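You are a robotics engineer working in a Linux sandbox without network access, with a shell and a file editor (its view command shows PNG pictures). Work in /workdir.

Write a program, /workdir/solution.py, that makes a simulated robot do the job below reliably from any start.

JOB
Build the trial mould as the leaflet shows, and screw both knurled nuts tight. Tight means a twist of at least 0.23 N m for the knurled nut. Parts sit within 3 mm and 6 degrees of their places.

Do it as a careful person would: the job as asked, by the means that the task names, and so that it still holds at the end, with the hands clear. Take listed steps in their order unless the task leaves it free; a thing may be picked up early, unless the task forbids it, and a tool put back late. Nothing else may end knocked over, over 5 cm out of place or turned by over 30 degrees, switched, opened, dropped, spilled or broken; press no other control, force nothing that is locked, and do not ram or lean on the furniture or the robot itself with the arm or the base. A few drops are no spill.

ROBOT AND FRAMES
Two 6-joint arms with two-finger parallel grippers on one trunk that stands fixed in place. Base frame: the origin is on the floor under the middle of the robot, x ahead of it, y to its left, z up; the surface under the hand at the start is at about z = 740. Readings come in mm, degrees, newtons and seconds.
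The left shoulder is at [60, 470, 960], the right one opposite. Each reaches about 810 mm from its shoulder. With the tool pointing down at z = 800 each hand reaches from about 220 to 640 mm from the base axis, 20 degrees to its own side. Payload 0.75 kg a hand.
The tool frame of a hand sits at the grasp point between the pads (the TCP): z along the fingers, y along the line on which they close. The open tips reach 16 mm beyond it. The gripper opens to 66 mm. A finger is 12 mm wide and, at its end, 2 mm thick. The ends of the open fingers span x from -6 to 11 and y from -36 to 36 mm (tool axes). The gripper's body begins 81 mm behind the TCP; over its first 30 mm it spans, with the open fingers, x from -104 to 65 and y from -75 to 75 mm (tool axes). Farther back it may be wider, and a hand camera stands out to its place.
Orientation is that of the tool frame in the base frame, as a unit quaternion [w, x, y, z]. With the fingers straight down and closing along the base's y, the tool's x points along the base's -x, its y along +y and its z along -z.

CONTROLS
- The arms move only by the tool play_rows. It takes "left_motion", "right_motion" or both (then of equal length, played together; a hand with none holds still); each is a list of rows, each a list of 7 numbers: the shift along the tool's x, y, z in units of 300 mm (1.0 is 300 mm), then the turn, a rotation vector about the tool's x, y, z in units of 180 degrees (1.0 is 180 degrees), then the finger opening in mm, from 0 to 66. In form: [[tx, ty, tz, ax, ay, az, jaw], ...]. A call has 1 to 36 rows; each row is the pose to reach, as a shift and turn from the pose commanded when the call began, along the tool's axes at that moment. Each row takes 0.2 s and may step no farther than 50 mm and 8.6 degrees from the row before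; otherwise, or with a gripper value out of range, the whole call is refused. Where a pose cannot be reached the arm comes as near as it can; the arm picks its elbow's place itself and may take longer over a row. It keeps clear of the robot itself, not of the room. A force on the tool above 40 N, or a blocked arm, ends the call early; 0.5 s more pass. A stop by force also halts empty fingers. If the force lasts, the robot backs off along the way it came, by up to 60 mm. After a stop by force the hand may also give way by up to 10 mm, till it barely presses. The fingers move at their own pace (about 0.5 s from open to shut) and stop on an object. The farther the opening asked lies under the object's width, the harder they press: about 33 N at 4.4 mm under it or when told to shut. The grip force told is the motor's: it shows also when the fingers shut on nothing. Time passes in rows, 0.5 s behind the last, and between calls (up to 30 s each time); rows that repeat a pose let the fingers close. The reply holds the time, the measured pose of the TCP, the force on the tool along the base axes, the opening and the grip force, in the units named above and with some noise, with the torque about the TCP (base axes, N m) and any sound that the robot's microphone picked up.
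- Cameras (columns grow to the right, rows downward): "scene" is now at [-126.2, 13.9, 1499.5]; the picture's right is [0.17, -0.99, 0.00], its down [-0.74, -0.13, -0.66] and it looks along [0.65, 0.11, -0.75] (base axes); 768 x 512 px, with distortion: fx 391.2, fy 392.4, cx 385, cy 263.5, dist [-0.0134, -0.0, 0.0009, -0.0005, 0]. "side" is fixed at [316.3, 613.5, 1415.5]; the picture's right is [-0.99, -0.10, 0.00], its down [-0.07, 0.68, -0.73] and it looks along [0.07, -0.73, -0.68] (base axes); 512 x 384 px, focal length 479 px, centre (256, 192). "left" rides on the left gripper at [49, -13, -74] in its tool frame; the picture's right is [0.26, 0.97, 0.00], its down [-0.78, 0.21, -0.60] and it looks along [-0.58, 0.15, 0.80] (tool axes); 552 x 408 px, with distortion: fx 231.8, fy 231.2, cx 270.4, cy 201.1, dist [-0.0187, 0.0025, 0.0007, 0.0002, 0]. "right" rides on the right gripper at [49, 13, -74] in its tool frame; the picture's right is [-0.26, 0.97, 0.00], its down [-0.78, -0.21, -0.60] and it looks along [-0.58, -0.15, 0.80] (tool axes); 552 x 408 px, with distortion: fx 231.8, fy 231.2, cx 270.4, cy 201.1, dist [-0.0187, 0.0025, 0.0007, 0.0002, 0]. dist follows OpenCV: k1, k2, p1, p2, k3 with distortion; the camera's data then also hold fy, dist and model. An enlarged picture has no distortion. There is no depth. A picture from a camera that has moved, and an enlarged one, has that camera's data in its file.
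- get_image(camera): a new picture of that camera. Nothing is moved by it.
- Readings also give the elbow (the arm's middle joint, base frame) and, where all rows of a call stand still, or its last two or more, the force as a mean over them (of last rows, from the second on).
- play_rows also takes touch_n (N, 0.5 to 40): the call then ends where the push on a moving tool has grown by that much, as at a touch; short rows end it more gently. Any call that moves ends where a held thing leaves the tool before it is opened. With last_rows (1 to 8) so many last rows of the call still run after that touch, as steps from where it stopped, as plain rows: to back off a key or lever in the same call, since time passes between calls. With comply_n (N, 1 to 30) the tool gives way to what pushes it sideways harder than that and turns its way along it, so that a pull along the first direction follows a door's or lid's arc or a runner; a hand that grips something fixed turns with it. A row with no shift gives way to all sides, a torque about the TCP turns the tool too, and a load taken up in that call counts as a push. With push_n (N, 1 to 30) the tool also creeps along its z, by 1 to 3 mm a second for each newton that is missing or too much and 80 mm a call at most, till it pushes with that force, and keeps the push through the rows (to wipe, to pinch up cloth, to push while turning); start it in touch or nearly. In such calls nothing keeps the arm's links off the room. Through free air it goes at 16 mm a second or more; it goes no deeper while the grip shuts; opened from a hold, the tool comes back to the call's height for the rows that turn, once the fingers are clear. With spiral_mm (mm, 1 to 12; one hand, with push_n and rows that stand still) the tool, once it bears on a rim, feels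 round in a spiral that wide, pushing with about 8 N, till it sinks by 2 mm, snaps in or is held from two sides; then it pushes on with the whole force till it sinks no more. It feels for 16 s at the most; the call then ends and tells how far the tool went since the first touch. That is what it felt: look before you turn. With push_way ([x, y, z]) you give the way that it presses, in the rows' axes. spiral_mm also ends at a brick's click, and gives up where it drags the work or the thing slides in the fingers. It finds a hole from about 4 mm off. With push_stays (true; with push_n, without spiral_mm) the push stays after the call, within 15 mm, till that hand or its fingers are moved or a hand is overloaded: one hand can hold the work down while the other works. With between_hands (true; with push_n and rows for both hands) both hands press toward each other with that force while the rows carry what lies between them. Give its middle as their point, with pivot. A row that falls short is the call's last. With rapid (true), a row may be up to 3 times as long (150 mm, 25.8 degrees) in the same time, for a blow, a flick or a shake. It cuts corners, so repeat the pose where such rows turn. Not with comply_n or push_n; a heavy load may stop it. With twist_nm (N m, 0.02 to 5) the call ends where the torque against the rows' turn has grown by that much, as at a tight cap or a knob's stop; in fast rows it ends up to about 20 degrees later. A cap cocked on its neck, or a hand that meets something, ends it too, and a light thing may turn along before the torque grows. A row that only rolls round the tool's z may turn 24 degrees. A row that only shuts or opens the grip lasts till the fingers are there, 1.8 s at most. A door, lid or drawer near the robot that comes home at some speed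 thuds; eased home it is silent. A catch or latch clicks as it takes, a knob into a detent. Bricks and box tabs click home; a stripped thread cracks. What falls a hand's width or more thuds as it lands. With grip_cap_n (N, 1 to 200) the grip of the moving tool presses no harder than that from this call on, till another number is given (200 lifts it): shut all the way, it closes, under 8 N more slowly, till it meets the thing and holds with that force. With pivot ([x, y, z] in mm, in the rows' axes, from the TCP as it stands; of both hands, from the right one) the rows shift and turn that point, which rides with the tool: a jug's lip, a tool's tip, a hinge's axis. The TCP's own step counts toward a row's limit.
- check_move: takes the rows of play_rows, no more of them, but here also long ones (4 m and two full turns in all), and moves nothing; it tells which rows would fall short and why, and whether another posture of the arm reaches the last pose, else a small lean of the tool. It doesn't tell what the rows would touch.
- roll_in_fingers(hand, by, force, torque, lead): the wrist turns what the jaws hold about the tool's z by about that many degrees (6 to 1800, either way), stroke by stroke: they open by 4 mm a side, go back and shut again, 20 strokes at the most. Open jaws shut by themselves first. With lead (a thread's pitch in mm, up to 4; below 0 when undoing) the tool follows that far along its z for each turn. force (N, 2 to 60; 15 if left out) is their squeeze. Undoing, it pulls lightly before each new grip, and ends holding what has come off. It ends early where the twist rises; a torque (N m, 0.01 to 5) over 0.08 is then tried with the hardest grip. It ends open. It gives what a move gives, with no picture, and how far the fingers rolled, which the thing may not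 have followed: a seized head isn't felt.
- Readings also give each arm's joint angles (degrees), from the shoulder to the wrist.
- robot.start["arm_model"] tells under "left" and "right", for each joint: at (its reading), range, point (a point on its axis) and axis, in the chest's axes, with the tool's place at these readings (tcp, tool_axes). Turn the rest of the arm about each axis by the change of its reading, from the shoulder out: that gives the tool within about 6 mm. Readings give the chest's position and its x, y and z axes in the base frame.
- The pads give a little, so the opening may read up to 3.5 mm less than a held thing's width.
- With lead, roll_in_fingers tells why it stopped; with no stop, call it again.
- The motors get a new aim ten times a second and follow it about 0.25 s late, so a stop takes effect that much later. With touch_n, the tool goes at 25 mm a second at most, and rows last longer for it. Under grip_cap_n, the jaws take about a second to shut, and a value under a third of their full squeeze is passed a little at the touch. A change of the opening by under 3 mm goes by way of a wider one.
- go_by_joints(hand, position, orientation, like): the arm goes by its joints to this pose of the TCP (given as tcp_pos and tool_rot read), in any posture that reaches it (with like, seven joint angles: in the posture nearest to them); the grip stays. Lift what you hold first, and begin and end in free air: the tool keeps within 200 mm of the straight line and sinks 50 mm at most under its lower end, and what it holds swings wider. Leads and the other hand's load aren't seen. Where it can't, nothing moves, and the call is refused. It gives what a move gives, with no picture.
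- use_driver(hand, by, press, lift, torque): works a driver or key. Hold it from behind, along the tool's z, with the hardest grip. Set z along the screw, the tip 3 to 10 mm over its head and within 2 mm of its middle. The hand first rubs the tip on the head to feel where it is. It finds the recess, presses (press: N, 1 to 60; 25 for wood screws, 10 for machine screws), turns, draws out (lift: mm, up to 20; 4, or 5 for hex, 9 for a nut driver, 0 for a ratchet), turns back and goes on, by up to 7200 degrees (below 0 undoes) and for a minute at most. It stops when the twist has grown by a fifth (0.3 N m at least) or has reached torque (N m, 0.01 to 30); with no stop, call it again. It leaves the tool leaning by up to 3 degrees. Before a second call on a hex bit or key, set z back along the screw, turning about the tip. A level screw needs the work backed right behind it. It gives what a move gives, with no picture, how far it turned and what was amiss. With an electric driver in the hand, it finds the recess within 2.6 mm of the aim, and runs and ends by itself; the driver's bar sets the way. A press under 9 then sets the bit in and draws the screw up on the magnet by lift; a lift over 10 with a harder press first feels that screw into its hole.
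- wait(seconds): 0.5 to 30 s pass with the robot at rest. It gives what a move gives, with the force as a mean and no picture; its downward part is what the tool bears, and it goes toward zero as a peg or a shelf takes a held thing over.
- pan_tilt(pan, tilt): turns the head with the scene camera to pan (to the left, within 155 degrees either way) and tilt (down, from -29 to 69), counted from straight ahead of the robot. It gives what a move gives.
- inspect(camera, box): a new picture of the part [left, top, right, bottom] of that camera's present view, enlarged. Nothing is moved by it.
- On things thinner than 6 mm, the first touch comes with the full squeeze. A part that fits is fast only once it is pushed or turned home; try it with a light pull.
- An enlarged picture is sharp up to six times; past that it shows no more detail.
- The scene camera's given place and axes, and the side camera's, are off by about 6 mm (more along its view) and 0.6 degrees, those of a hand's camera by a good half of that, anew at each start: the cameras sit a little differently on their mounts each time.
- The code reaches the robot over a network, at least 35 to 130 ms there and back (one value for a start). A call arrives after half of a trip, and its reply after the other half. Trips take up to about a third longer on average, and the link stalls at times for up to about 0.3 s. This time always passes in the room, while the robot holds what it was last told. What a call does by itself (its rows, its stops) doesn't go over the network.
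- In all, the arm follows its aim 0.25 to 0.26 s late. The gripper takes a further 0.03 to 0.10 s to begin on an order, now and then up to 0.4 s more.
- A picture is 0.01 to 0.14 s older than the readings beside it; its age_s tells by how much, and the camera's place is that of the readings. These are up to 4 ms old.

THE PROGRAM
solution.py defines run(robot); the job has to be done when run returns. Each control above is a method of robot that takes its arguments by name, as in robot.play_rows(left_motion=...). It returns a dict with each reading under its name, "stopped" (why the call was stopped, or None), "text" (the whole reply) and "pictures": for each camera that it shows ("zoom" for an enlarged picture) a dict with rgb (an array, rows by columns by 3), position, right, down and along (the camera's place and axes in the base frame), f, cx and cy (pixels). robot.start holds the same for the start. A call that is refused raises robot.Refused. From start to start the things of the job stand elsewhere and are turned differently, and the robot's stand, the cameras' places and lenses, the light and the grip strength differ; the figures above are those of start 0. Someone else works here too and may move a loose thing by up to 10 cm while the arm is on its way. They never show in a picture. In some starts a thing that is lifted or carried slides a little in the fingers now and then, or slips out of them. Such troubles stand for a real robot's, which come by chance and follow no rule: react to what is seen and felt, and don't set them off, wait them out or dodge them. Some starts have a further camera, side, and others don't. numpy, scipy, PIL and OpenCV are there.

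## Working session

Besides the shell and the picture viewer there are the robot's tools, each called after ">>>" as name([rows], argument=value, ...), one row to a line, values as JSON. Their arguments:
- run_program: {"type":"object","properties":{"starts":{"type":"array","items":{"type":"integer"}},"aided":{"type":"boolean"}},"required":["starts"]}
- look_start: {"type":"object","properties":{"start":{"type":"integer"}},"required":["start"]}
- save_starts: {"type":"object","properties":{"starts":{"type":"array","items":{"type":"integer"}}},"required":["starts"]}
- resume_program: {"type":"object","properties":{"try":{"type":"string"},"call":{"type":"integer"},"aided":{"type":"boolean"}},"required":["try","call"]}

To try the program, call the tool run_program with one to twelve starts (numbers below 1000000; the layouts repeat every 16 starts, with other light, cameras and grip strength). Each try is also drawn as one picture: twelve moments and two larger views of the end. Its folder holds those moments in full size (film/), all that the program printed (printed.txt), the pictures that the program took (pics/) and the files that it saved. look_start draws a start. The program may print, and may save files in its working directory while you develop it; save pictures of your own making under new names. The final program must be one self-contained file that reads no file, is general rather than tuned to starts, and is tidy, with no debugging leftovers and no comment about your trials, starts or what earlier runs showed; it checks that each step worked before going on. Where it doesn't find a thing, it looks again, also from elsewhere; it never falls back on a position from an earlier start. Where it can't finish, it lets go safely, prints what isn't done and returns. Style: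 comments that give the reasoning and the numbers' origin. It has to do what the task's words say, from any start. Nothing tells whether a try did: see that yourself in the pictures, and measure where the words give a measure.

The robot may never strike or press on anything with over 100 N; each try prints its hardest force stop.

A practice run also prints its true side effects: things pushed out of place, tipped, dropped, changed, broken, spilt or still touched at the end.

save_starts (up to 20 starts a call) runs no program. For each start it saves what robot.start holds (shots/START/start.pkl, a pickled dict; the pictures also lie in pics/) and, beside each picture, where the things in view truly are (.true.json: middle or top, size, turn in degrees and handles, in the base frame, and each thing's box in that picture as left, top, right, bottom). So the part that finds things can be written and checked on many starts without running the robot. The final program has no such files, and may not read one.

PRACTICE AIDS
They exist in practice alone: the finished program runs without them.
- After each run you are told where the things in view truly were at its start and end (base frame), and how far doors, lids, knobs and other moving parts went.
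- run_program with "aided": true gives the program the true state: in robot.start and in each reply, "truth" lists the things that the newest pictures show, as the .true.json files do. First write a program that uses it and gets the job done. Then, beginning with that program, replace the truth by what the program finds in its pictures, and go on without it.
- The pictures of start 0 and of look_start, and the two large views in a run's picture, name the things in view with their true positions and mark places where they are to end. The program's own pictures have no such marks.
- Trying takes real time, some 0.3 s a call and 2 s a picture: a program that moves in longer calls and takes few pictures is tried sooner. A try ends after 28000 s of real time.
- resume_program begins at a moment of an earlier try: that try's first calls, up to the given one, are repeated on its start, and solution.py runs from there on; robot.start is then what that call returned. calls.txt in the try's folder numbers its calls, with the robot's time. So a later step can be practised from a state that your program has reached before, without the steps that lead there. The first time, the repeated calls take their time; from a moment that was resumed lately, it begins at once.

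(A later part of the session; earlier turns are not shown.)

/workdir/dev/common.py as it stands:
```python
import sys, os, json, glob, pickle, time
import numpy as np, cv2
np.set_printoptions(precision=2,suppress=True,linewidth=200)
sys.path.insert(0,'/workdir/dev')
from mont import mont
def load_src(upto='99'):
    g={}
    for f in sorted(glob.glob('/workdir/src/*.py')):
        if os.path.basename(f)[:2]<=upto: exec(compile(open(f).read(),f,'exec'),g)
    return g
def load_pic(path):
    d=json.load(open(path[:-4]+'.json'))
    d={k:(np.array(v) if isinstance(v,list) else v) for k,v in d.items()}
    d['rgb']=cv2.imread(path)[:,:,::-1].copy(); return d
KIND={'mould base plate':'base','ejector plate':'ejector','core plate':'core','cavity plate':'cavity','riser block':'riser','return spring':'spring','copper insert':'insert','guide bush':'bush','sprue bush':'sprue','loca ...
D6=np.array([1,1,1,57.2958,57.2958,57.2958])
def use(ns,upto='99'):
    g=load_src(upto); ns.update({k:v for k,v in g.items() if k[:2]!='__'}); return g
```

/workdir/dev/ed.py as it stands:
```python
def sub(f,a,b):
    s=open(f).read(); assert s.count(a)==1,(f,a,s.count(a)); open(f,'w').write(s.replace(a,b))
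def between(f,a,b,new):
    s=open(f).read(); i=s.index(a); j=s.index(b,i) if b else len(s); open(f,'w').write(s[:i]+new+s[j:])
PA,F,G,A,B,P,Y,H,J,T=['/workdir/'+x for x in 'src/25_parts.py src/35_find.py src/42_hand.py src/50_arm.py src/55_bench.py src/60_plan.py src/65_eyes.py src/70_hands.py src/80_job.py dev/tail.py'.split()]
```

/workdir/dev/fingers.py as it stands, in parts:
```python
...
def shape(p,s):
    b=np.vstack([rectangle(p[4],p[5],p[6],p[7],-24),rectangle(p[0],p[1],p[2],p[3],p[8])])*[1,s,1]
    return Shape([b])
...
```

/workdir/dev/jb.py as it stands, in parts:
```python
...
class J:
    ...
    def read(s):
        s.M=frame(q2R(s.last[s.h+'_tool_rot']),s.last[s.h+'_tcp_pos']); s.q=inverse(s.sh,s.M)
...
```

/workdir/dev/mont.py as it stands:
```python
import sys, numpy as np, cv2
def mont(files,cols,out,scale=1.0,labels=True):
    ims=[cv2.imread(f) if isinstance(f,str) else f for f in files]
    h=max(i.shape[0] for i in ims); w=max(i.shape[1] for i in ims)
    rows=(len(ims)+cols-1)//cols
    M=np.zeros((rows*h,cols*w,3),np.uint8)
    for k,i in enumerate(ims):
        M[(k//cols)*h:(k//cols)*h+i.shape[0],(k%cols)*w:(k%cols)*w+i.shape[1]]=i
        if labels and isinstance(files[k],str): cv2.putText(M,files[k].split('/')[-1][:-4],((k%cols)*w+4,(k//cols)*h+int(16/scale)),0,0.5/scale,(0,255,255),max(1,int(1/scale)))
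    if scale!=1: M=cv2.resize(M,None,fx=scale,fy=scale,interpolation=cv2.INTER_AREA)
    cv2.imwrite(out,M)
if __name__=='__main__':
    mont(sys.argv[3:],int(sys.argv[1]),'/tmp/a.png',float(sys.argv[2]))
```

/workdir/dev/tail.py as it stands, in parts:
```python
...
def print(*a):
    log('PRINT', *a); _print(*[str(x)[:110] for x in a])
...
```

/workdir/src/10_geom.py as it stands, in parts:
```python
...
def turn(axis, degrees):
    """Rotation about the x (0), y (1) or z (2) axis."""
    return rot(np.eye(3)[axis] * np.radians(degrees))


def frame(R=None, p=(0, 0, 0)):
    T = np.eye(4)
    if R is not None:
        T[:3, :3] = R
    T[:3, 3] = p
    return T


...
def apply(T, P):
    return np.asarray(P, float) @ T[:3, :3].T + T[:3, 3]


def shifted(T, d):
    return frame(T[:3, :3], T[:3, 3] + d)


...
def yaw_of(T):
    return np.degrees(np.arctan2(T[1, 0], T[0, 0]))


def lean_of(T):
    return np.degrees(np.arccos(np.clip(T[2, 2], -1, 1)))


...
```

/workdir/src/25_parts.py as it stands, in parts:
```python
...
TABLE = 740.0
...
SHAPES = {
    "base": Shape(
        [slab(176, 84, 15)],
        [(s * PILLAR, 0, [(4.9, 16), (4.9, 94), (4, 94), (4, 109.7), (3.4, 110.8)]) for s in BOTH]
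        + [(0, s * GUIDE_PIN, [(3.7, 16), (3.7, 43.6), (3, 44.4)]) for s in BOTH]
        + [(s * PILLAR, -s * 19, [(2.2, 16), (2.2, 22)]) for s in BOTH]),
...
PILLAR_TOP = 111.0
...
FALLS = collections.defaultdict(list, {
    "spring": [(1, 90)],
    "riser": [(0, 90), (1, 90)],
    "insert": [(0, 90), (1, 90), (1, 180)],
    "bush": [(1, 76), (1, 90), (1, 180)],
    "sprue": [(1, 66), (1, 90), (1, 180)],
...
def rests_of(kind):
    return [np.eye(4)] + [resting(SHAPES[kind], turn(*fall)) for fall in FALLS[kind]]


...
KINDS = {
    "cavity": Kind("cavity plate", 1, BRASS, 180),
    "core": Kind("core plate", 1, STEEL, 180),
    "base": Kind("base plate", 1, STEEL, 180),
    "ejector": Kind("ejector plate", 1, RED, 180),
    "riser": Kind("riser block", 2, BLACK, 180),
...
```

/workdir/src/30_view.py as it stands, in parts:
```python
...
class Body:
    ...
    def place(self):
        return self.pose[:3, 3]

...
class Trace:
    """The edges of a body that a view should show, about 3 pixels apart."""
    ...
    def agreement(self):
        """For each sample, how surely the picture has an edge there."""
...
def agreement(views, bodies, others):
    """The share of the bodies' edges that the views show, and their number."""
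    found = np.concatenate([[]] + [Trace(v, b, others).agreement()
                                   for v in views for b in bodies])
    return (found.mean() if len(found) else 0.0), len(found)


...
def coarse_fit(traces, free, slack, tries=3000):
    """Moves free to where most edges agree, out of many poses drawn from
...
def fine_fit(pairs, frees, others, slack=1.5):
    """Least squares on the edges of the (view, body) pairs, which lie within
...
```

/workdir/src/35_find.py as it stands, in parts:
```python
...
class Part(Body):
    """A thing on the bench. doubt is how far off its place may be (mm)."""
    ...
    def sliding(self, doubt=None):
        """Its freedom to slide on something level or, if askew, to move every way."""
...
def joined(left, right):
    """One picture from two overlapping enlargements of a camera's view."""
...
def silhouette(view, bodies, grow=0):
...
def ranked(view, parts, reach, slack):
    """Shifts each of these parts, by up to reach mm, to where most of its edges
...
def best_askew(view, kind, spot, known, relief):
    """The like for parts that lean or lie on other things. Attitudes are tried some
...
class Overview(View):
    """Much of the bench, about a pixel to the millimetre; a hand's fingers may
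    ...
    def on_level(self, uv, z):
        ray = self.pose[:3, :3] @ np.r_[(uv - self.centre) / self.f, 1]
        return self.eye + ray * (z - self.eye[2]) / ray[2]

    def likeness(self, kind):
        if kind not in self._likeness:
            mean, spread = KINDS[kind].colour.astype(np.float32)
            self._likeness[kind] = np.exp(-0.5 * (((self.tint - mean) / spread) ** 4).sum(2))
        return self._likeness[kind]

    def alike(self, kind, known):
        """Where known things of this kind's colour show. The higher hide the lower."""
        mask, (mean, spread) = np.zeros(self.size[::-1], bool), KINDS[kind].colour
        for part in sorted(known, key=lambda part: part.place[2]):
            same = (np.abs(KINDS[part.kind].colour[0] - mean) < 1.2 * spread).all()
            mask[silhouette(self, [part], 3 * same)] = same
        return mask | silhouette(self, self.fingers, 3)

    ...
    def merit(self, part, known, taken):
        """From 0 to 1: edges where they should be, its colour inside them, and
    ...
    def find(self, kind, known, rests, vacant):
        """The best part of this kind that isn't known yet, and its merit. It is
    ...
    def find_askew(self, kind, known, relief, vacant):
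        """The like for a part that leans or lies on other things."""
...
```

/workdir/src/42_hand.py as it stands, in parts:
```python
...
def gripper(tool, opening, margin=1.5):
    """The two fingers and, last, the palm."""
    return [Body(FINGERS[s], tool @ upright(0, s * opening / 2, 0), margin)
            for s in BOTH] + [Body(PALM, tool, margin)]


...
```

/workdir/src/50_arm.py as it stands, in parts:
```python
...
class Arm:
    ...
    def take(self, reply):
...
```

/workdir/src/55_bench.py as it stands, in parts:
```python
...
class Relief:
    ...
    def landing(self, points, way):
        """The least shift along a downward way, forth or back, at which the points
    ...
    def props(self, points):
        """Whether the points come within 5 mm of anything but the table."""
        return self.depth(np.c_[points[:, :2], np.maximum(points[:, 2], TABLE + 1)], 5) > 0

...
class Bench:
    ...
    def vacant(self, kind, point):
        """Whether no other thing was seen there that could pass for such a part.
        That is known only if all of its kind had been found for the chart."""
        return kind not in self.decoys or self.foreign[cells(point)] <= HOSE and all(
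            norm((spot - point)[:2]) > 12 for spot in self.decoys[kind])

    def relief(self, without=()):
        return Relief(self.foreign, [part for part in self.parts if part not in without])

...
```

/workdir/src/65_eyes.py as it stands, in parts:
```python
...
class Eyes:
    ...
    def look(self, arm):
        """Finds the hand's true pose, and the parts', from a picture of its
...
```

View /tmp/s1.png

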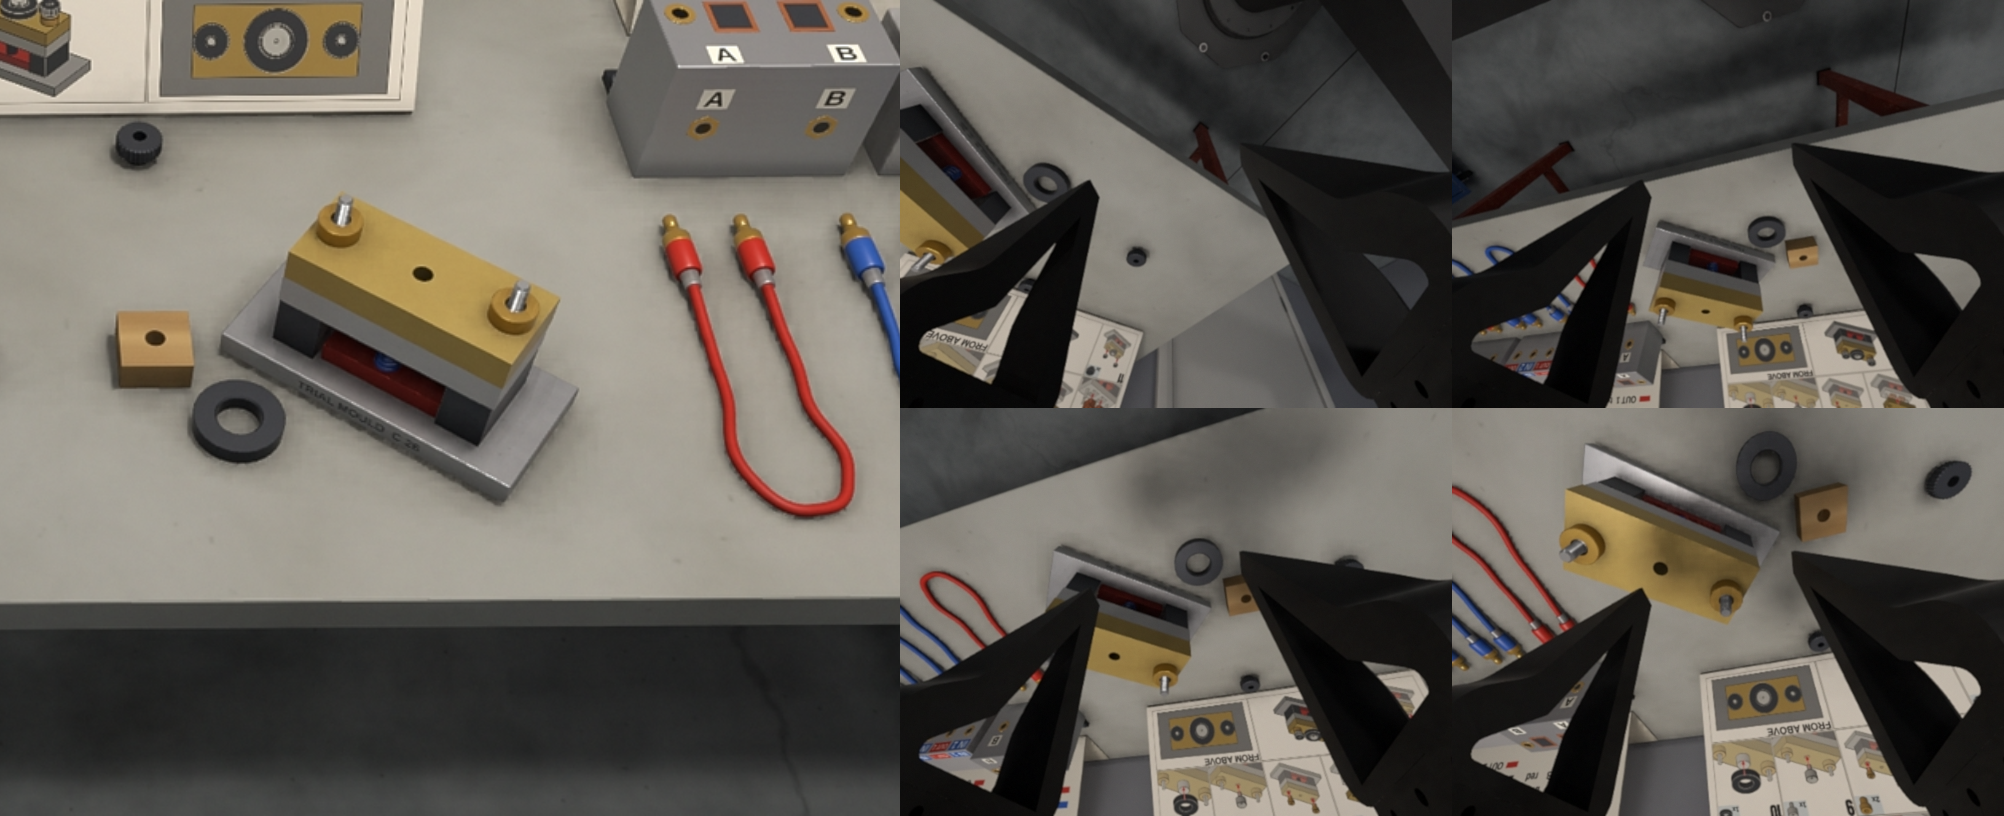

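View /tmp/s2.png

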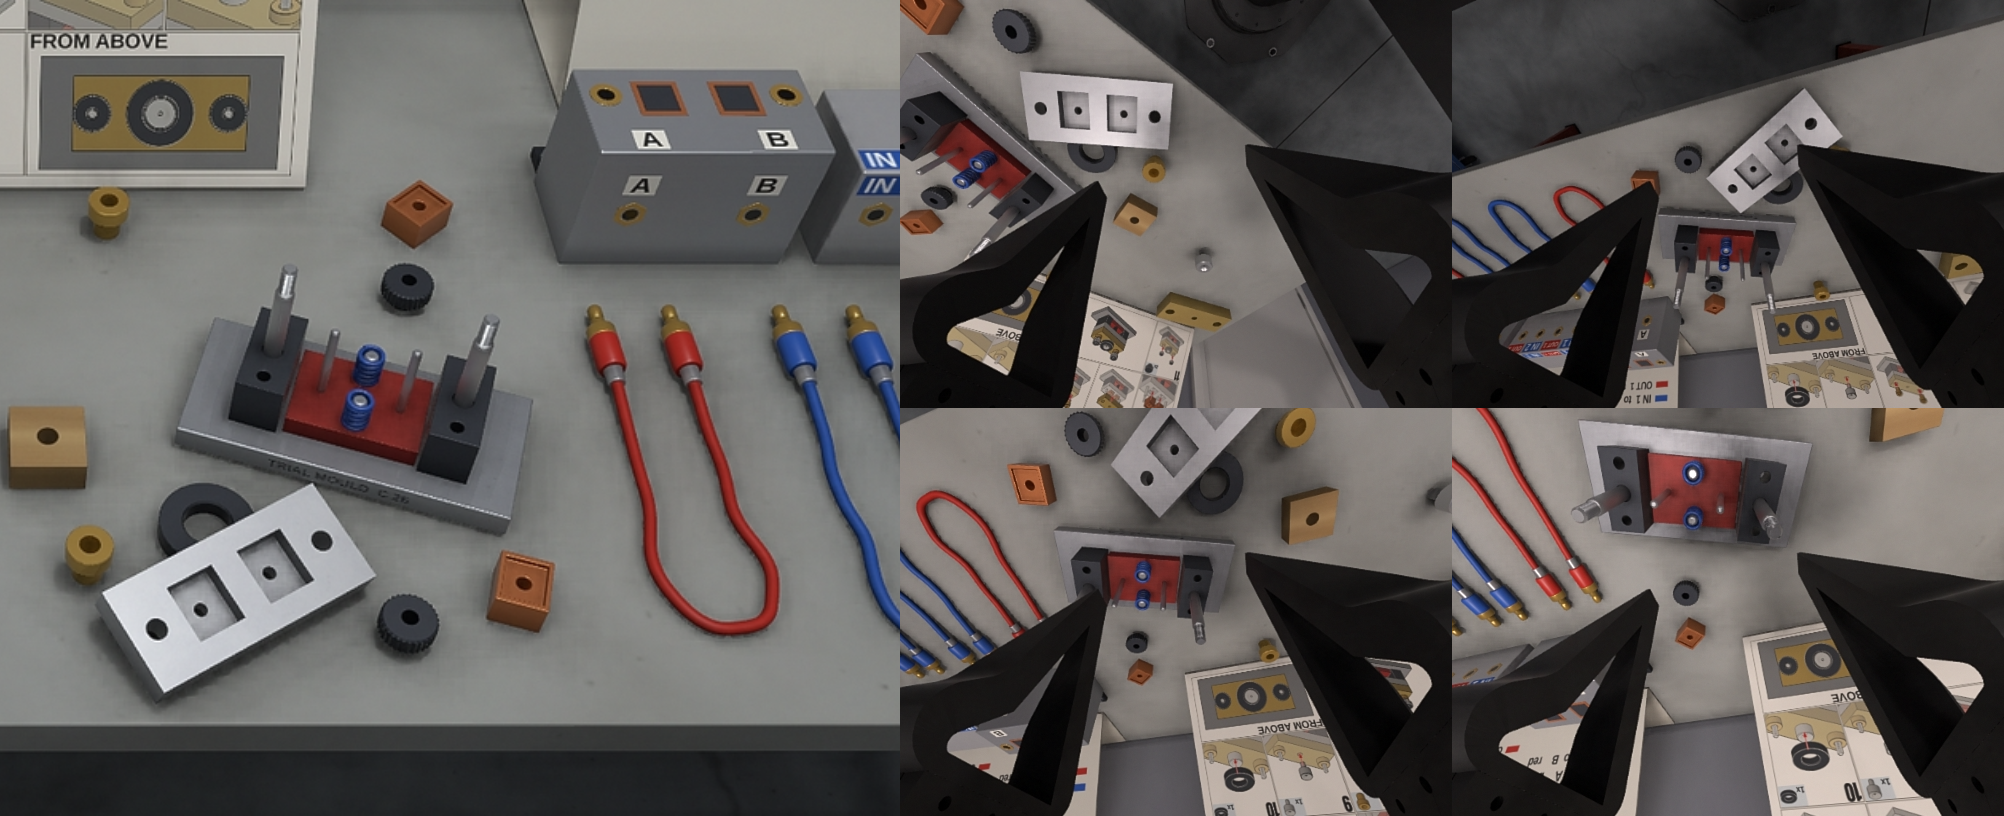

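```bash
cd /workdir; cat dev/t_askew.py | head -60; ls runs/044_start130/*.z | tail -9 | xargs -n1 basename | tr '\n' ' '; sed -n 1,74p src/55_bench.py; sed -n 100,118p src/25_parts.py
```

```text
import sys; sys.path.insert(0,'/workdir/dev')
from common import *
g=use(globals())
exec(open('/workdir/dev/askew_try.py').read()) if os.path.exists('/workdir/dev/askew_try.py') else None
import clean
def draw(view,bodies,others,at,k=3,r=45):
    im=cv2.resize(np.ascontiguousarray(view.rgb[:,:,::-1]),None,fx=k,fy=k,interpolation=cv2.INTER_CUBIC)
    for b in bodies:
        t=Trace(view,b,others)
        if len(t):
            for (u,v),s in zip((t.pixels()[1]+.5)*k-.5,t.agreement()): cv2.circle(im,(int(round(u)),int(round(v))),1,(0,255,0) if s>.5 else (255,0,255),-1)
    im=cv2.copyMakeBorder(im,r*k,r*k,r*k,r*k,0); u,v=(np.clip(view.project(at),0,view.size-1)*k).astype(int)
    return im[v:v+2*r*k,u:u+2*r*k].copy()
@functools.lru_cache(None)
def DEC(run):
    return clean.job('037_'+run[4:]).bench.decoys
def cases():
    for f in sorted(glob.glob('/workdir/runs/*/drops.pkl')):
        run=f.split('/')[-2]; extra=[]
        for i,(kind,views,known,nm,foreign,truth) in enumerate(pickle.load(open(f,'rb'))):
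            b=Bench(); b.decoys=DEC(run); b.parts=[Part(k,p) for k,p in known]; b.foreign=foreign
            base=b.of_kind('base')[0]; b.mould=[base]+[p for p in b.parts if p is not base and not p.on_table]
            b.parts+=extra
            ts=[t for t in truth[::-1] if t['name']==KINDS[kind].name and not any(p.kind==kind and norm(p.middle-t['centre'])<12 for p in b.parts)]
            yield '%s.%d'%(run[:3],i),kind,views,b,ts[0] if ts else None,extra
if __name__=='__main__':
  tiles=[]
  for name,kind,views,b,t,extra in cases():
    if t is None: continue
    want=not sys.argv[1:] or any(name.startswith(a) for a in sys.argv[1:])
    if not want: continue
    got=[]
    for n,(pic,pose,hand) in enumerate(views[:int(os.environ.get('NV',3))]):
        v=Overview(pic,pose,gripper(*hand)[:2] if hand else ())
        t0=time.time()
        m0,p0=v.find(kind,b.parts,rests_of(kind),b.vacant)
        m,p=v.find_askew(kind,b.parts,b.relief(),b.vacant)
        s=lambda m,p:'%.2f lean %3d off %3.0f'%(m,lean_of(p.pose),norm(p.middle-t['centre'])) if p else '-'*21
        print(name,kind.ljust(7),n,'true',t['tilt'],'| flat',s(m0,p0),'| askew',s(m,p),'%.0fs'%(time.time()-t0),flush=True)
        im=draw(v,[p] if p else [],b.parts+v.fingers,np.array(t['centre']),2,45); cv2.putText(im,'%s %d %.2f'%(name,n,m),(2,12),0,.45,(0,255,255)); tiles.append(im)
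        if p and norm(p.middle-t['centre'])<8: got.append((m,p))
    if got: extra.append(max(got,key=lambda g:g[0])[1])
  while len(tiles)%9: tiles.append(tiles[0]*0)
  cv2.imwrite('/tmp/sheet.png',np.vstack([np.hstack(tiles[i:i+9]) for i in range(0,len(tiles),9)]))
s0330.z s0343.z s0379.z s0415.z s0451.z s0487.z s0523.z s0559.z s0595.z 

# --------------------------------------------------------------------------
# A map of the bench, a cell to the millimetre
# --------------------------------------------------------------------------

MAP_CORNER, MAP_SIZE = np.array([100, -700]), np.array([800, 1400])
HOSE = 8                    # mm thick


def cells(P):
    """The map's rows and columns under points."""
    index = np.clip(np.rint(np.asarray(P)[..., :2] - MAP_CORNER), 0, MAP_SIZE - 1).astype(int)
    return index[..., 0], index[..., 1]


def paint(image, corners, value=1):
    """Fills what lies under the hull of these corners."""
    outline = cv2.convexHull(np.column_stack(cells(corners)[::-1]).astype(np.int32))
    return cv2.fillConvexPoly(image, outline, value)


def footprint(bodies, grow=0):
    mask = np.zeros(MAP_SIZE, np.uint8)
    for body in bodies:
        paint(mask, apply(body.pose, body.shape.corners))
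    return grown(mask, grow)


def grown(mask, mm):
    return room_in(mask == 0) <= mm


def room_in(mask):
    """For each cell, how far the nearest one outside the mask is."""
    return cv2.distanceTransform(mask.astype(np.uint8), cv2.DIST_L2, 5)


class Relief:
    """The heights of all that stands on the table. Nothing overhangs in it, so
    a pose that is clear can be reached from straight above."""

    CLEARANCES = (8, 5, 3, 1.5)

    def __init__(self, foreign, bodies):
        heights = np.zeros(MAP_SIZE, np.uint8)
        solids = [apply(b.pose, corners) for b in bodies for corners in b.shape.solids]
        for corners in sorted(solids, key=lambda c: c[:, 2].max()):
            paint(heights, corners, int(np.clip(corners[:, 2].max() - TABLE + 0.5, 1, 255)))
        self.grown = {0: np.maximum(heights, foreign)}

    def depth(self, points, mm):
        """By how much the points would have to rise to clear all by mm."""
        if mm not in self.grown:
            self.grown[mm] = cv2.dilate(self.grown[0], disc(mm + 0.5))
        heights = self.grown[mm][cells(points)].astype(float)
        return (TABLE + heights + mm * (heights > 0) - points[..., 2]).max()

    def landing(self, points, way):
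        """The least shift along a downward way, forth or back, at which the points
        come to rest on something. They may graze its sides by 2 mm."""
        if -2 not in self.grown:
            self.grown[-2] = cv2.erode(self.grown[0], disc(2))
        shifts = np.arange(-80, 160)[:, None] * way / -way[2]
        moved = points + shifts[:, None]
        free = (moved[..., 2] > TABLE + self.grown[-2][cells(moved)].astype(float)).all(1)
        return min(shifts[:-1][free[:-1] & ~free[1:]], key=norm, default=np.zeros(3))

    def props(self, points):
        """Whether the points come within 5 mm of anything but the table."""
        return self.depth(np.c_[points[:, :2], np.maximum(points[:, 2], TABLE + 1)], 5) > 0

    def clearance(self, points):
        return next((mm for mm in self.CLEARANCES if self.depth(points, mm) <= 0), 0)
TAN = np.array([[-0.25, 0.24, 0.36], [0.6, 0.08, 0.14]])

# For each kind: its name, how many there are, its colour, and the turn after
# which it looks the same again (0 for round things).
Kind = collections.namedtuple("Kind", "name count colour period")
KINDS = {
    "cavity": Kind("cavity plate", 1, BRASS, 180),
    "core": Kind("core plate", 1, STEEL, 180),
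    "base": Kind("base plate", 1, STEEL, 180),
    "ejector": Kind("ejector plate", 1, RED, 180),
    "riser": Kind("riser block", 2, BLACK, 180),
    "ring": Kind("locating ring", 1, BLACK, 0),
    "block": Kind("wooden block", 1, TAN, 90),
    "insert": Kind("copper insert", 2, COPPER, 180),
    "nut": Kind("knurled nut", 2, BLACK, 0),
    "bush": Kind("guide bush", 2, BRASS, 0),
    "spring": Kind("return spring", 2, BLUE, 0),
    "sprue": Kind("sprue bush", 1, STEEL, 0),
}
```

```bash
cd /workdir; cat dev/clean.py; cat > dev/st.py <<'E'
# load a saved state and the pictures of a run, offline
import sys; sys.path.insert(0,'/workdir/dev')
from common import *
import io, zlib
g=use(globals())
def state(run,n):
    class U(pickle.Unpickler):
        def persistent_load(self,k): return None if k=='SPY[0]' else eval(k,g)
        def find_class(self,m,name): return g[name] if name in g and isinstance(g[name],type) else super().find_class(m,name)
    job=U(io.BytesIO(zlib.decompress(open('/workdir/runs/%s/s%04d.z'%(run,n),'rb').read()))).load()
    job.bench.__dict__.setdefault('failed',[])
    return job
def rec(run): return pickle.load(open('/workdir/runs/%s/rec.pkl'%run,'rb'))
def head_view(job,REC,n):
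    i=next(i for i in range(n,len(REC)) if REC[i][0]=='inspect')
    return Overview(joined(REC[i][2]['pictures']['zoom'],REC[i+1][2]['pictures']['zoom']),job.head.pose)
def hand_view(job,REC,i):
    name,k,r=REC[i]; arm=[a for a in job.arms if a.hand==k['camera']][0]
    arm.take(next(x[2] for x in REC[i::-1] if x[0] in('play_rows','go_by_joints')))
    class R:
        def get_image(self,camera): return r
    job.robot=R(); job.look(arm)
    return Overview(arm.picture,arm.view.pose,gripper(arm.tool,66)[:2])
E
cat > /tmp/a.py <<'E'
import sys; sys.path.insert(0,'dev')
from st import *
job=state('044_start130',559); start,REC,_,_=rec('044_start130')
views=[head_view(job,REC,559)]+[hand_view(job,REC,i-1) for i in (577,589)]
pickle.dump(([ (p.kind,p.pose) for p in job.bench.parts]),open('/tmp/x.pkl','wb'))
print([t for t in REC[560][2]['truth'] if 'core' in t['name']] or [t for t in REC[561][2]['truth'] if 'core' in t['name']])
b=job.bench
for v in views:
    m,p=v.find('core',b.parts,rests_of('core'),b.vacant); print('flat',m,p.place,yaw_of(p.pose))
    known=b.parts+v.fingers; taken=v.alike('core',known)
    p.askew=True
    coarse_fit([Trace(v,p,[])],p.sliding(6),1,3000)
    for mm in (2.5,1.2):
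        p.pose=shifted(p.pose,b.relief().landing(apply(p.pose,p.shape.points[::6]),p.middle-v.eye))
        fine_fit([(v,p)],[p.sliding(mm)],known,mm)
    ins=silhouette(v,[p])
    print('  ',v.merit(p,known,taken),p.middle,lean_of(p.pose),agreement([v],[p],known),v.likeness('core')[ins].mean(),v.tint[ins].mean(0))
E
python /tmp/a.py; grep -n "FALLS" -A12 src/25_parts.py | head -30
```

```text
# clean.py: rebuilds the chart of a run from its pictures
import sys; sys.path.insert(0,'/workdir/dev')
from common import *
g=use(globals())
class FA(Arm):
    def __init__(s,side): s.shoulder=np.array([60,470.*side,960]); s.hand='LR'[side<0]; s.side=side
class FR:
    def __init__(s,run): s.d='/workdir/runs/%s/pics/'%run; s.q=[]
    def pan_tilt(s,**k): pass
    def get_image(s,camera):
        p=load_pic(sorted(glob.glob(s.d+'*_scene.png'))[1]); return {'pictures':{camera:p}}
    def inspect(s,**k): return {'pictures':{'zoom':load_pic(s.d+'%03d_zoom.png'%s.q.pop(0))}}
def job(run):
    J=Job.__new__(Job); J.robot=FR(run); J.bench=Bench(); J.arms=[FA(1),FA(-1)]; J.mirages=[]; J.begun=False
    z=[int(os.path.basename(f)[:3]) for f in sorted(glob.glob(J.robot.d+'*_zoom.png'))]
    J.robot.q=z[:2]; v=J.first_overview(); J.bench.chart(v); J.begun=True; J.zooms=z; J.view=v
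    return J
def show(b,keep=None):
    H=b.relief().grown[0]; im=np.full(H.shape+(3,),255,np.uint8); im[b.free]=(200,255,200)
    if keep is not None: im[keep]=(255,220,170)
    im[H>0]=np.c_[H[H>0],np.full((H>0).sum(),60),255-H[H>0]]
    for s in(1,-1): cv2.circle(im,(700+s*470,-40),545,(150,150,150),2)
    return im[::-1,::-1][100:720,220:1250].copy()
[{'name': 'core plate', 'centre': [355.0, -145.0, 756.0], 'size': [128.0, 56.0, 18.0], 'yaw': -59.0, 'tilt': 14, 'foot_top_z': [740.0, 771.0]}]
flat 0.3223290944116897 [ 343.52 -141.74  740.  ] 120.57057773689407
   0.5748255605513205 [ 343.2  -137.46  757.16] 21.455994434973693 (np.float64(0.7935943514974622), 357) 0.3860751 [ 0.18 -0.   -0.05]
flat 0.48158944151751215 [ 341.15 -138.94  740.  ] 120.78402549997229
58:FALLS = collections.defaultdict(list, {
59-    "spring": [(1, 90)],
60-    "riser": [(0, 90), (1, 90)],
61-    "insert": [(0, 90), (1, 90), (1, 180)],
62-    "bush": [(1, 76), (1, 90), (1, 180)],
63-    "sprue": [(1, 66), (1, 90), (1, 180)],
64-    "nut": [(1, 51), (1, 90), (1, 180)],
65-})
66-
67-
68-def resting(shape, R):
69-    """The pose of a shape in the attitude R on level ground, its middle over the origin."""
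70-    return frame(R, np.r_[-(R @ shape.middle)[:2], -(shape.corners @ R[2]).min()])
--
74:    return [np.eye(4)] + [resting(SHAPES[kind], turn(*fall)) for fall in FALLS[kind]]
75-
76-
77-# The leaflet's steps. A part's seat is given on the part that locates it; entry
78-# is the height over the seat at which it first meets pins or the rim of a hole.
79-Step = collections.namedtuple("Step", "kind on seat entry")
80-STEPS = (
81-    [Step("ejector", "base", (0, 0, 16), 28.5)]
82-    + [Step("spring", "base", (0, s * GUIDE_PIN, 28), 16.5) for s in BOTH]
83-    + [Step("riser", "base", (s * PILLAR, 0, 16), 95) for s in BOTH]
84-    + [Step("core", "base", (0, 0, 48), 63)]
85-    + [Step("insert", "core", (s * EJECTOR_PIN, 0, 8), 19.5) for s in BOTH]
86-    + [Step("cavity", "base", (0, 0, 66), 45)]Traceback (most recent call last):
  File "/tmp/a.py", line 10, in <module>
    known=b.parts+v.fingers; taken=v.alike('core',known)
                                   ~~~~~~~^^^^^^^^^^^^^^
  File "/workdir/src/35_find.py", line 179, in alike
    same = (np.abs(KINDS[part.kind].colour[0] - mean) < 1.2 * spread).all()
                         ^^^^^^^^^
AttributeError: 'Body' object has no attribute 'kind'
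```

```bash
cd /workdir; cat > /tmp/e.py <<'E'
import sys; sys.path.insert(0,'dev')
from ed import *
between(F,'def best_askew','class Overview','''def best_askew(view, kind, spot, known, relief):
    """The like for parts that lean or lie on other things. Attitudes are tried some
    10 degrees apart; one picture tells little of a depth, so the relief gives that."""
    shape, best = SHAPES[kind], []
    ways = list(Rotation.random(1500 if KINDS[kind].period else 300, random_state=0).as_matrix())
    ways += [turn(2, yaw) @ rest[:3, :3] for rest in rests_of(kind) for yaw in range(0, 360, 15)]
    if plate := shape.radius > 60:
        # Its length asks for finer steps, but it can't lean far.
        ways = [turn(2, yaw) @ turn(axis, lean) for yaw in range(0, 180, 5)
                for axis in (0, 1) for lean in (-30, -10, 10, 30)]
    parts = [Part(kind, frame(R, spot - R @ shape.middle)) for R in ways
             if R[2, 2] > -0.1 or (1, 180) in FALLS[kind]]
    for part in ranked(view, parts, 4 + 0.4 * shape.radius, 2)[:10 if plate else 30]:
        part.askew = True
        if plate:
            coarse_fit([Trace(view, part, [])], part.sliding(6), 1)
        for mm in (2.5, 1.2):
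            part.pose = shifted(part.pose, relief.landing(
                apply(part.pose, shape.points[::6]), part.middle - view.eye))
            fine_fit([(view, part)], [part.sliding(mm)], known, mm)
        if relief.props(apply(part.pose, shape.points[::6])):
            best.append(part)
    return best


''')
E
python /tmp/e.py; cat > /tmp/a.py <<'E'
import sys; sys.path.insert(0,'dev')
from st import *
job=state('044_start130',559); start,REC,_,_=rec('044_start130')
views=[head_view(job,REC,559)]+[hand_view(job,REC,i-1) for i in (574,577,580,583,586,589)]
b=job.bench
for v in views:
    t0=time.time()
    m,p=v.find_askew('core',b.parts,b.relief(),b.vacant); print('%.2f'%m,p and (p.middle,lean_of(p.pose),yaw_of(p.pose)),time.time()-t0)
E
python /tmp/a.py
```

```text
0.07 (array([280.56, 134.77, 766.82]), np.float64(15.749865265452412), np.float64(84.02183483552906)) 16.69308114051819
0.00 None 11.657712459564209
0.06 (array([451.68, 288.2 , 775.87]), np.float64(22.835057899361225), np.float64(70.30102997796136)) 12.225065469741821
0.27 (array([477.2 , 278.11, 777.74]), np.float64(29.893988478605507), np.float64(171.63042737339225)) 13.262086153030396
0.00 None 12.257239818572998
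0.23 (array([337.58, 285.72, 762.45]), np.float64(25.676102336782208), np.float64(0.11584014032198776)) 11.258261442184448
0.33 (array([ 357.39, -170.61,  768.4 ]), np.float64(21.016672088436312), np.float64(124.10953412395507)) 13.206925392150879
```

```bash
cd /workdir; cat > /tmp/a.py <<'E'
import sys; sys.path.insert(0,'dev')
from st import *
job=state('044_start130',559); start,REC,_,_=rec('044_start130')
views=[head_view(job,REC,559)]+[hand_view(job,REC,i-1) for i in (577,589)]
b=job.bench; relief=b.relief(); kind='core'
print([(p.kind,p.place.round()) for p in b.loose])
for v in views:
    taken=v.alike(kind,b.parts); known=b.parts+v.fingers
    spots=[v.on_level(uv,TABLE+PILLAR_TOP) for uv in v.spots(kind,known,taken)]
    spots=[s+relief.landing(s[None]-(0,0,10),s-v.eye) for s in spots]
    print([(s.round(),b.vacant(kind,s)) for s in spots[:5]])
    for p in best_askew(v,kind,spots[0],known,relief): print('  ',p.middle,lean_of(p.pose),v.merit(p,known,taken))
E
python /tmp/a.py
```

```text
[('cavity', array([579., 160., 740.])), ('insert', array([ 610., -274.,  740.])), ('insert', array([ 346., -281.,  740.])), ('nut', array([ 326., -222.,  740.])), ('nut', array([ 550., -258.,  740.])), ('bush', array([363., -66., 740.])), ('bush', array([604., -90., 740.])), ('sprue', array([446.,  71., 740.])), ('ring', array([ 473., -200.,  771.]))]
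[(array([ 589., -355.,  793.]), np.False_), (array([ 358., -162.,  751.]), True), (array([ 347., -110.,  750.]), True), (array([ 577., -412.,  773.]), np.False_), (array([ 426., -480.,  751.]), False)]
   [ 545.83 -381.25  817.97] 22.610644994720314 0.2568293743091695
   [ 546.2  -381.34  817.57] 22.562909178227287 0.24977565855835526
   [ 557.52 -343.15  835.38] 5.705532396102574 0.17137910561337974
   [ 559.09 -348.85  831.29] 15.284130902347137 0.20517130868839664
   [ 549.75 -382.05  810.92] 43.097663662518556 0.21479442364216167
   [ 568.75 -347.03  855.54] 13.446445752602752 0.12264167533132266
   [ 613.92 -391.25  782.07] 43.31996549700217 0.10244334375512928
   [ 564.88 -346.45  830.52] 20.748699137564316 0.16923605056468846
   [ 560.49 -349.47  829.92] 16.356812514028537 0.202113127947572
   [ 549.65 -382.01  811.02] 43.073823294252726 0.21558710230972244
[(array([729., 688., 751.]), True), (array([ 328., -106.,  751.]), True), (array([ 356., -166.,  751.]), True), (array([531., 338., 751.]), True), (array([790., 487., 751.]), True)]
[(array([ 349., -140.,  751.]), True), (array([319., -87., 751.]), True), (array([ 585., -356.,  774.]), np.False_), (array([ 372., -209.,  751.]), True), (array([ 345., -466.,  759.]), True)]
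```

```bash
cd /workdir; cat > /tmp/e.py <<'E'
import sys; sys.path.insert(0,'dev')
from ed import *
sub(F,'''        if relief.props(apply(part.pose, shape.points[::6])):
''','''        # A plate may hide what it leans on.
        if relief.props(apply(part.pose, shape.points[::6])) or plate and lean_of(part.pose) > 5:
''')
E
python /tmp/e.py; cat > /tmp/a.py <<'E'
import sys; sys.path.insert(0,'dev')
from st import *
job=state('044_start130',559); start,REC,_,_=rec('044_start130')
views=[head_view(job,REC,559)]+[hand_view(job,REC,i-1) for i in (577,589)]
b=job.bench
for v in views:
    t0=time.time()
    m,p=v.find_askew('core',b.parts,b.relief(),b.vacant); print('%.2f'%m,p and (p.middle,lean_of(p.pose),yaw_of(p.pose)),time.time()-t0)
E
python /tmp/a.py; grep "^ 3[1-4][0-9] " runs/044_start130/log.txt | grep -v follow | cut -c1-160 | head -50
```

```text
0.49 (array([ 343.59, -137.57,  756.5 ]), np.float64(21.287739728119593), np.float64(120.99304492030747)) 18.04375457763672
0.71 (array([ 342.14, -138.02,  756.4 ]), np.float64(14.034649442515732), np.float64(120.69738112801272)) 6.989120721817017
0.77 (array([ 342.8 , -138.08,  756.23]), np.float64(17.955659463746542), np.float64(120.56211645140938)) 4.545354843139648
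 314     jaw 44 -> 55.7 24.9 moved [ 0.9  0.4  0.4  0.2 -0.2  0. ]
 315 FIT right core
 317     jaw 67.7 -> 65.9 0.1 moved [-0.4 -0.4  0.   0.   0.   0. ]
 317 DROP core at [ 396.3 -172.   887. ] [ 20.2  68.3 147. ]
 317 PRINT Looking again: dropped core.
 317 SURVEY []
 318     jaw 75.9 -> 65.9 0.1 moved [0. 0. 0. 0. 0. 0.]
 321   find core 0.46 [ 400.1 -171.7  740. ] 0
 323   look r innov [-0.2  0.3  0.5  0.   0.1 -0.1] grip   ca84/100 BA63/293 ri19/102 in76/122 nu74/12 nu79/65 EJ74/186 SP73/52 SP82/50 RI76/84 RI73/117
 324   look r innov [ 0.1  0.1  0.2  0.  -0.1  0. ] grip   ca83/100 BA62/292 in76/122 nu88/8 nu79/65 EJ73/187 SP74/52 SP81/50 RI77/84 RI72/117
 324   on pins -222 [ 0.   3.6  7.1  2.2 -0.4 -1.3]
 326   look r innov [-0.1 -0.1 -0.5 -0.1 -0.1 -0. ] grip   BA62/275 bl88/71 in85/62 in79/139 nu70/66 nu67/85 bu77/16 bu85/56 sp66/50 EJ78/209 SP67/47 SP84/50 RI
 327   look r innov [ 0.  -0.1  0.1  0.   0.   0. ] grip   BA62/273 bl87/71 in83/62 in79/140 nu70/66 nu66/84 bu75/16 bu84/56 sp65/50 EJ78/211 SP67/47 SP84/50 RI
 327   on pins -192 [ 1.3  2.5  1.6  2.6 -2.4  0.2]
 329   look r innov [ 0.1  0.2 -0.  -0.   0.1 -0. ] grip   BA68/317 bl86/116 nu80/15 bu85/102 bu81/24 sp48/28 EJ69/193 SP85/51 SP75/47 RI78/97 RI71/156
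 330   look r innov [ 0.1  0.1  0.1 -0.  -0.  -0. ] grip   BA68/317 bl85/116 nu82/15 bu86/104 bu85/24 sp48/28 EJ70/192 SP85/51 SP77/47 RI76/97 RI70/155
 330   on pins -173 [-0.3  1.   3.5 -0.9 -3.6  0.3]
 330   find core 0.43 [ 400.4 -171.4  740. ] 0
 330   find askew core 0.76 [ 393.1 -168.9  761.9] 5
 330   find ring 0.05 [763.6 232.6 740. ] 0
 330   find askew ring 0.61 [ 376.3 -255.6  769.8] 52
 330   surveyed [] ['core lean 4/5 off 13', 'ring lean 52/0 off 125']
 330 CARRY core to [ 340. -140.] lean 4>0
 330 PICK right core tilt 13 at [ 392.1 -168.8  773.8]
 332   look r innov [-0.1 -0.1  0.4  0.1 -0.1 -0. ] grip   ca83/101 BA87/48 bl80/92 bu75/21 sp65/54 EJ81/372 SP85/92 SP83/93 RI86/59 RI89/59 co91/374
 332   attitude core False 4>4
 335     jaw 44 -> 55.9 24.5 moved [ 0.2  0.4 -0.4  0.2  0.   0.4]
 338   look r innov [-0.3  0.2  0.3  0.1  0.2 -0. ] grip [ 0.5  0.  -0.6 -0.1  0.1  0.2] held 0.85/470 BA55/113 bl83/72 bu77/19
 342     jaw 65.9 -> 66.1 0.1 moved [ 0.9  0.3  0.2  0.2 -0.1 -0. ]
 343 SURVEY ['core']
 346   find core 0.32 [ 343.5 -141.7  740. ] 0
 348   look r innov [-0.1  0.  -0.1 -0.  -0.   0.1] grip   ca83/105 BA63/272 in76/117 nu59/28 nu81/63 EJ72/174 SP76/50 SP80/50 RI79/80 RI81/134 ri6/67
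 349   look r innov [ 0.1  0.   0.2 -0.   0.  -0. ] grip   ca83/105 BA63/282 in75/117 nu58/28 nu81/63 EJ74/182 SP79/49 SP80/50 RI78/81 RI81/133
 349   on pins -212 [2.5 1.8 8.  0.7 0.1 0.5]
```

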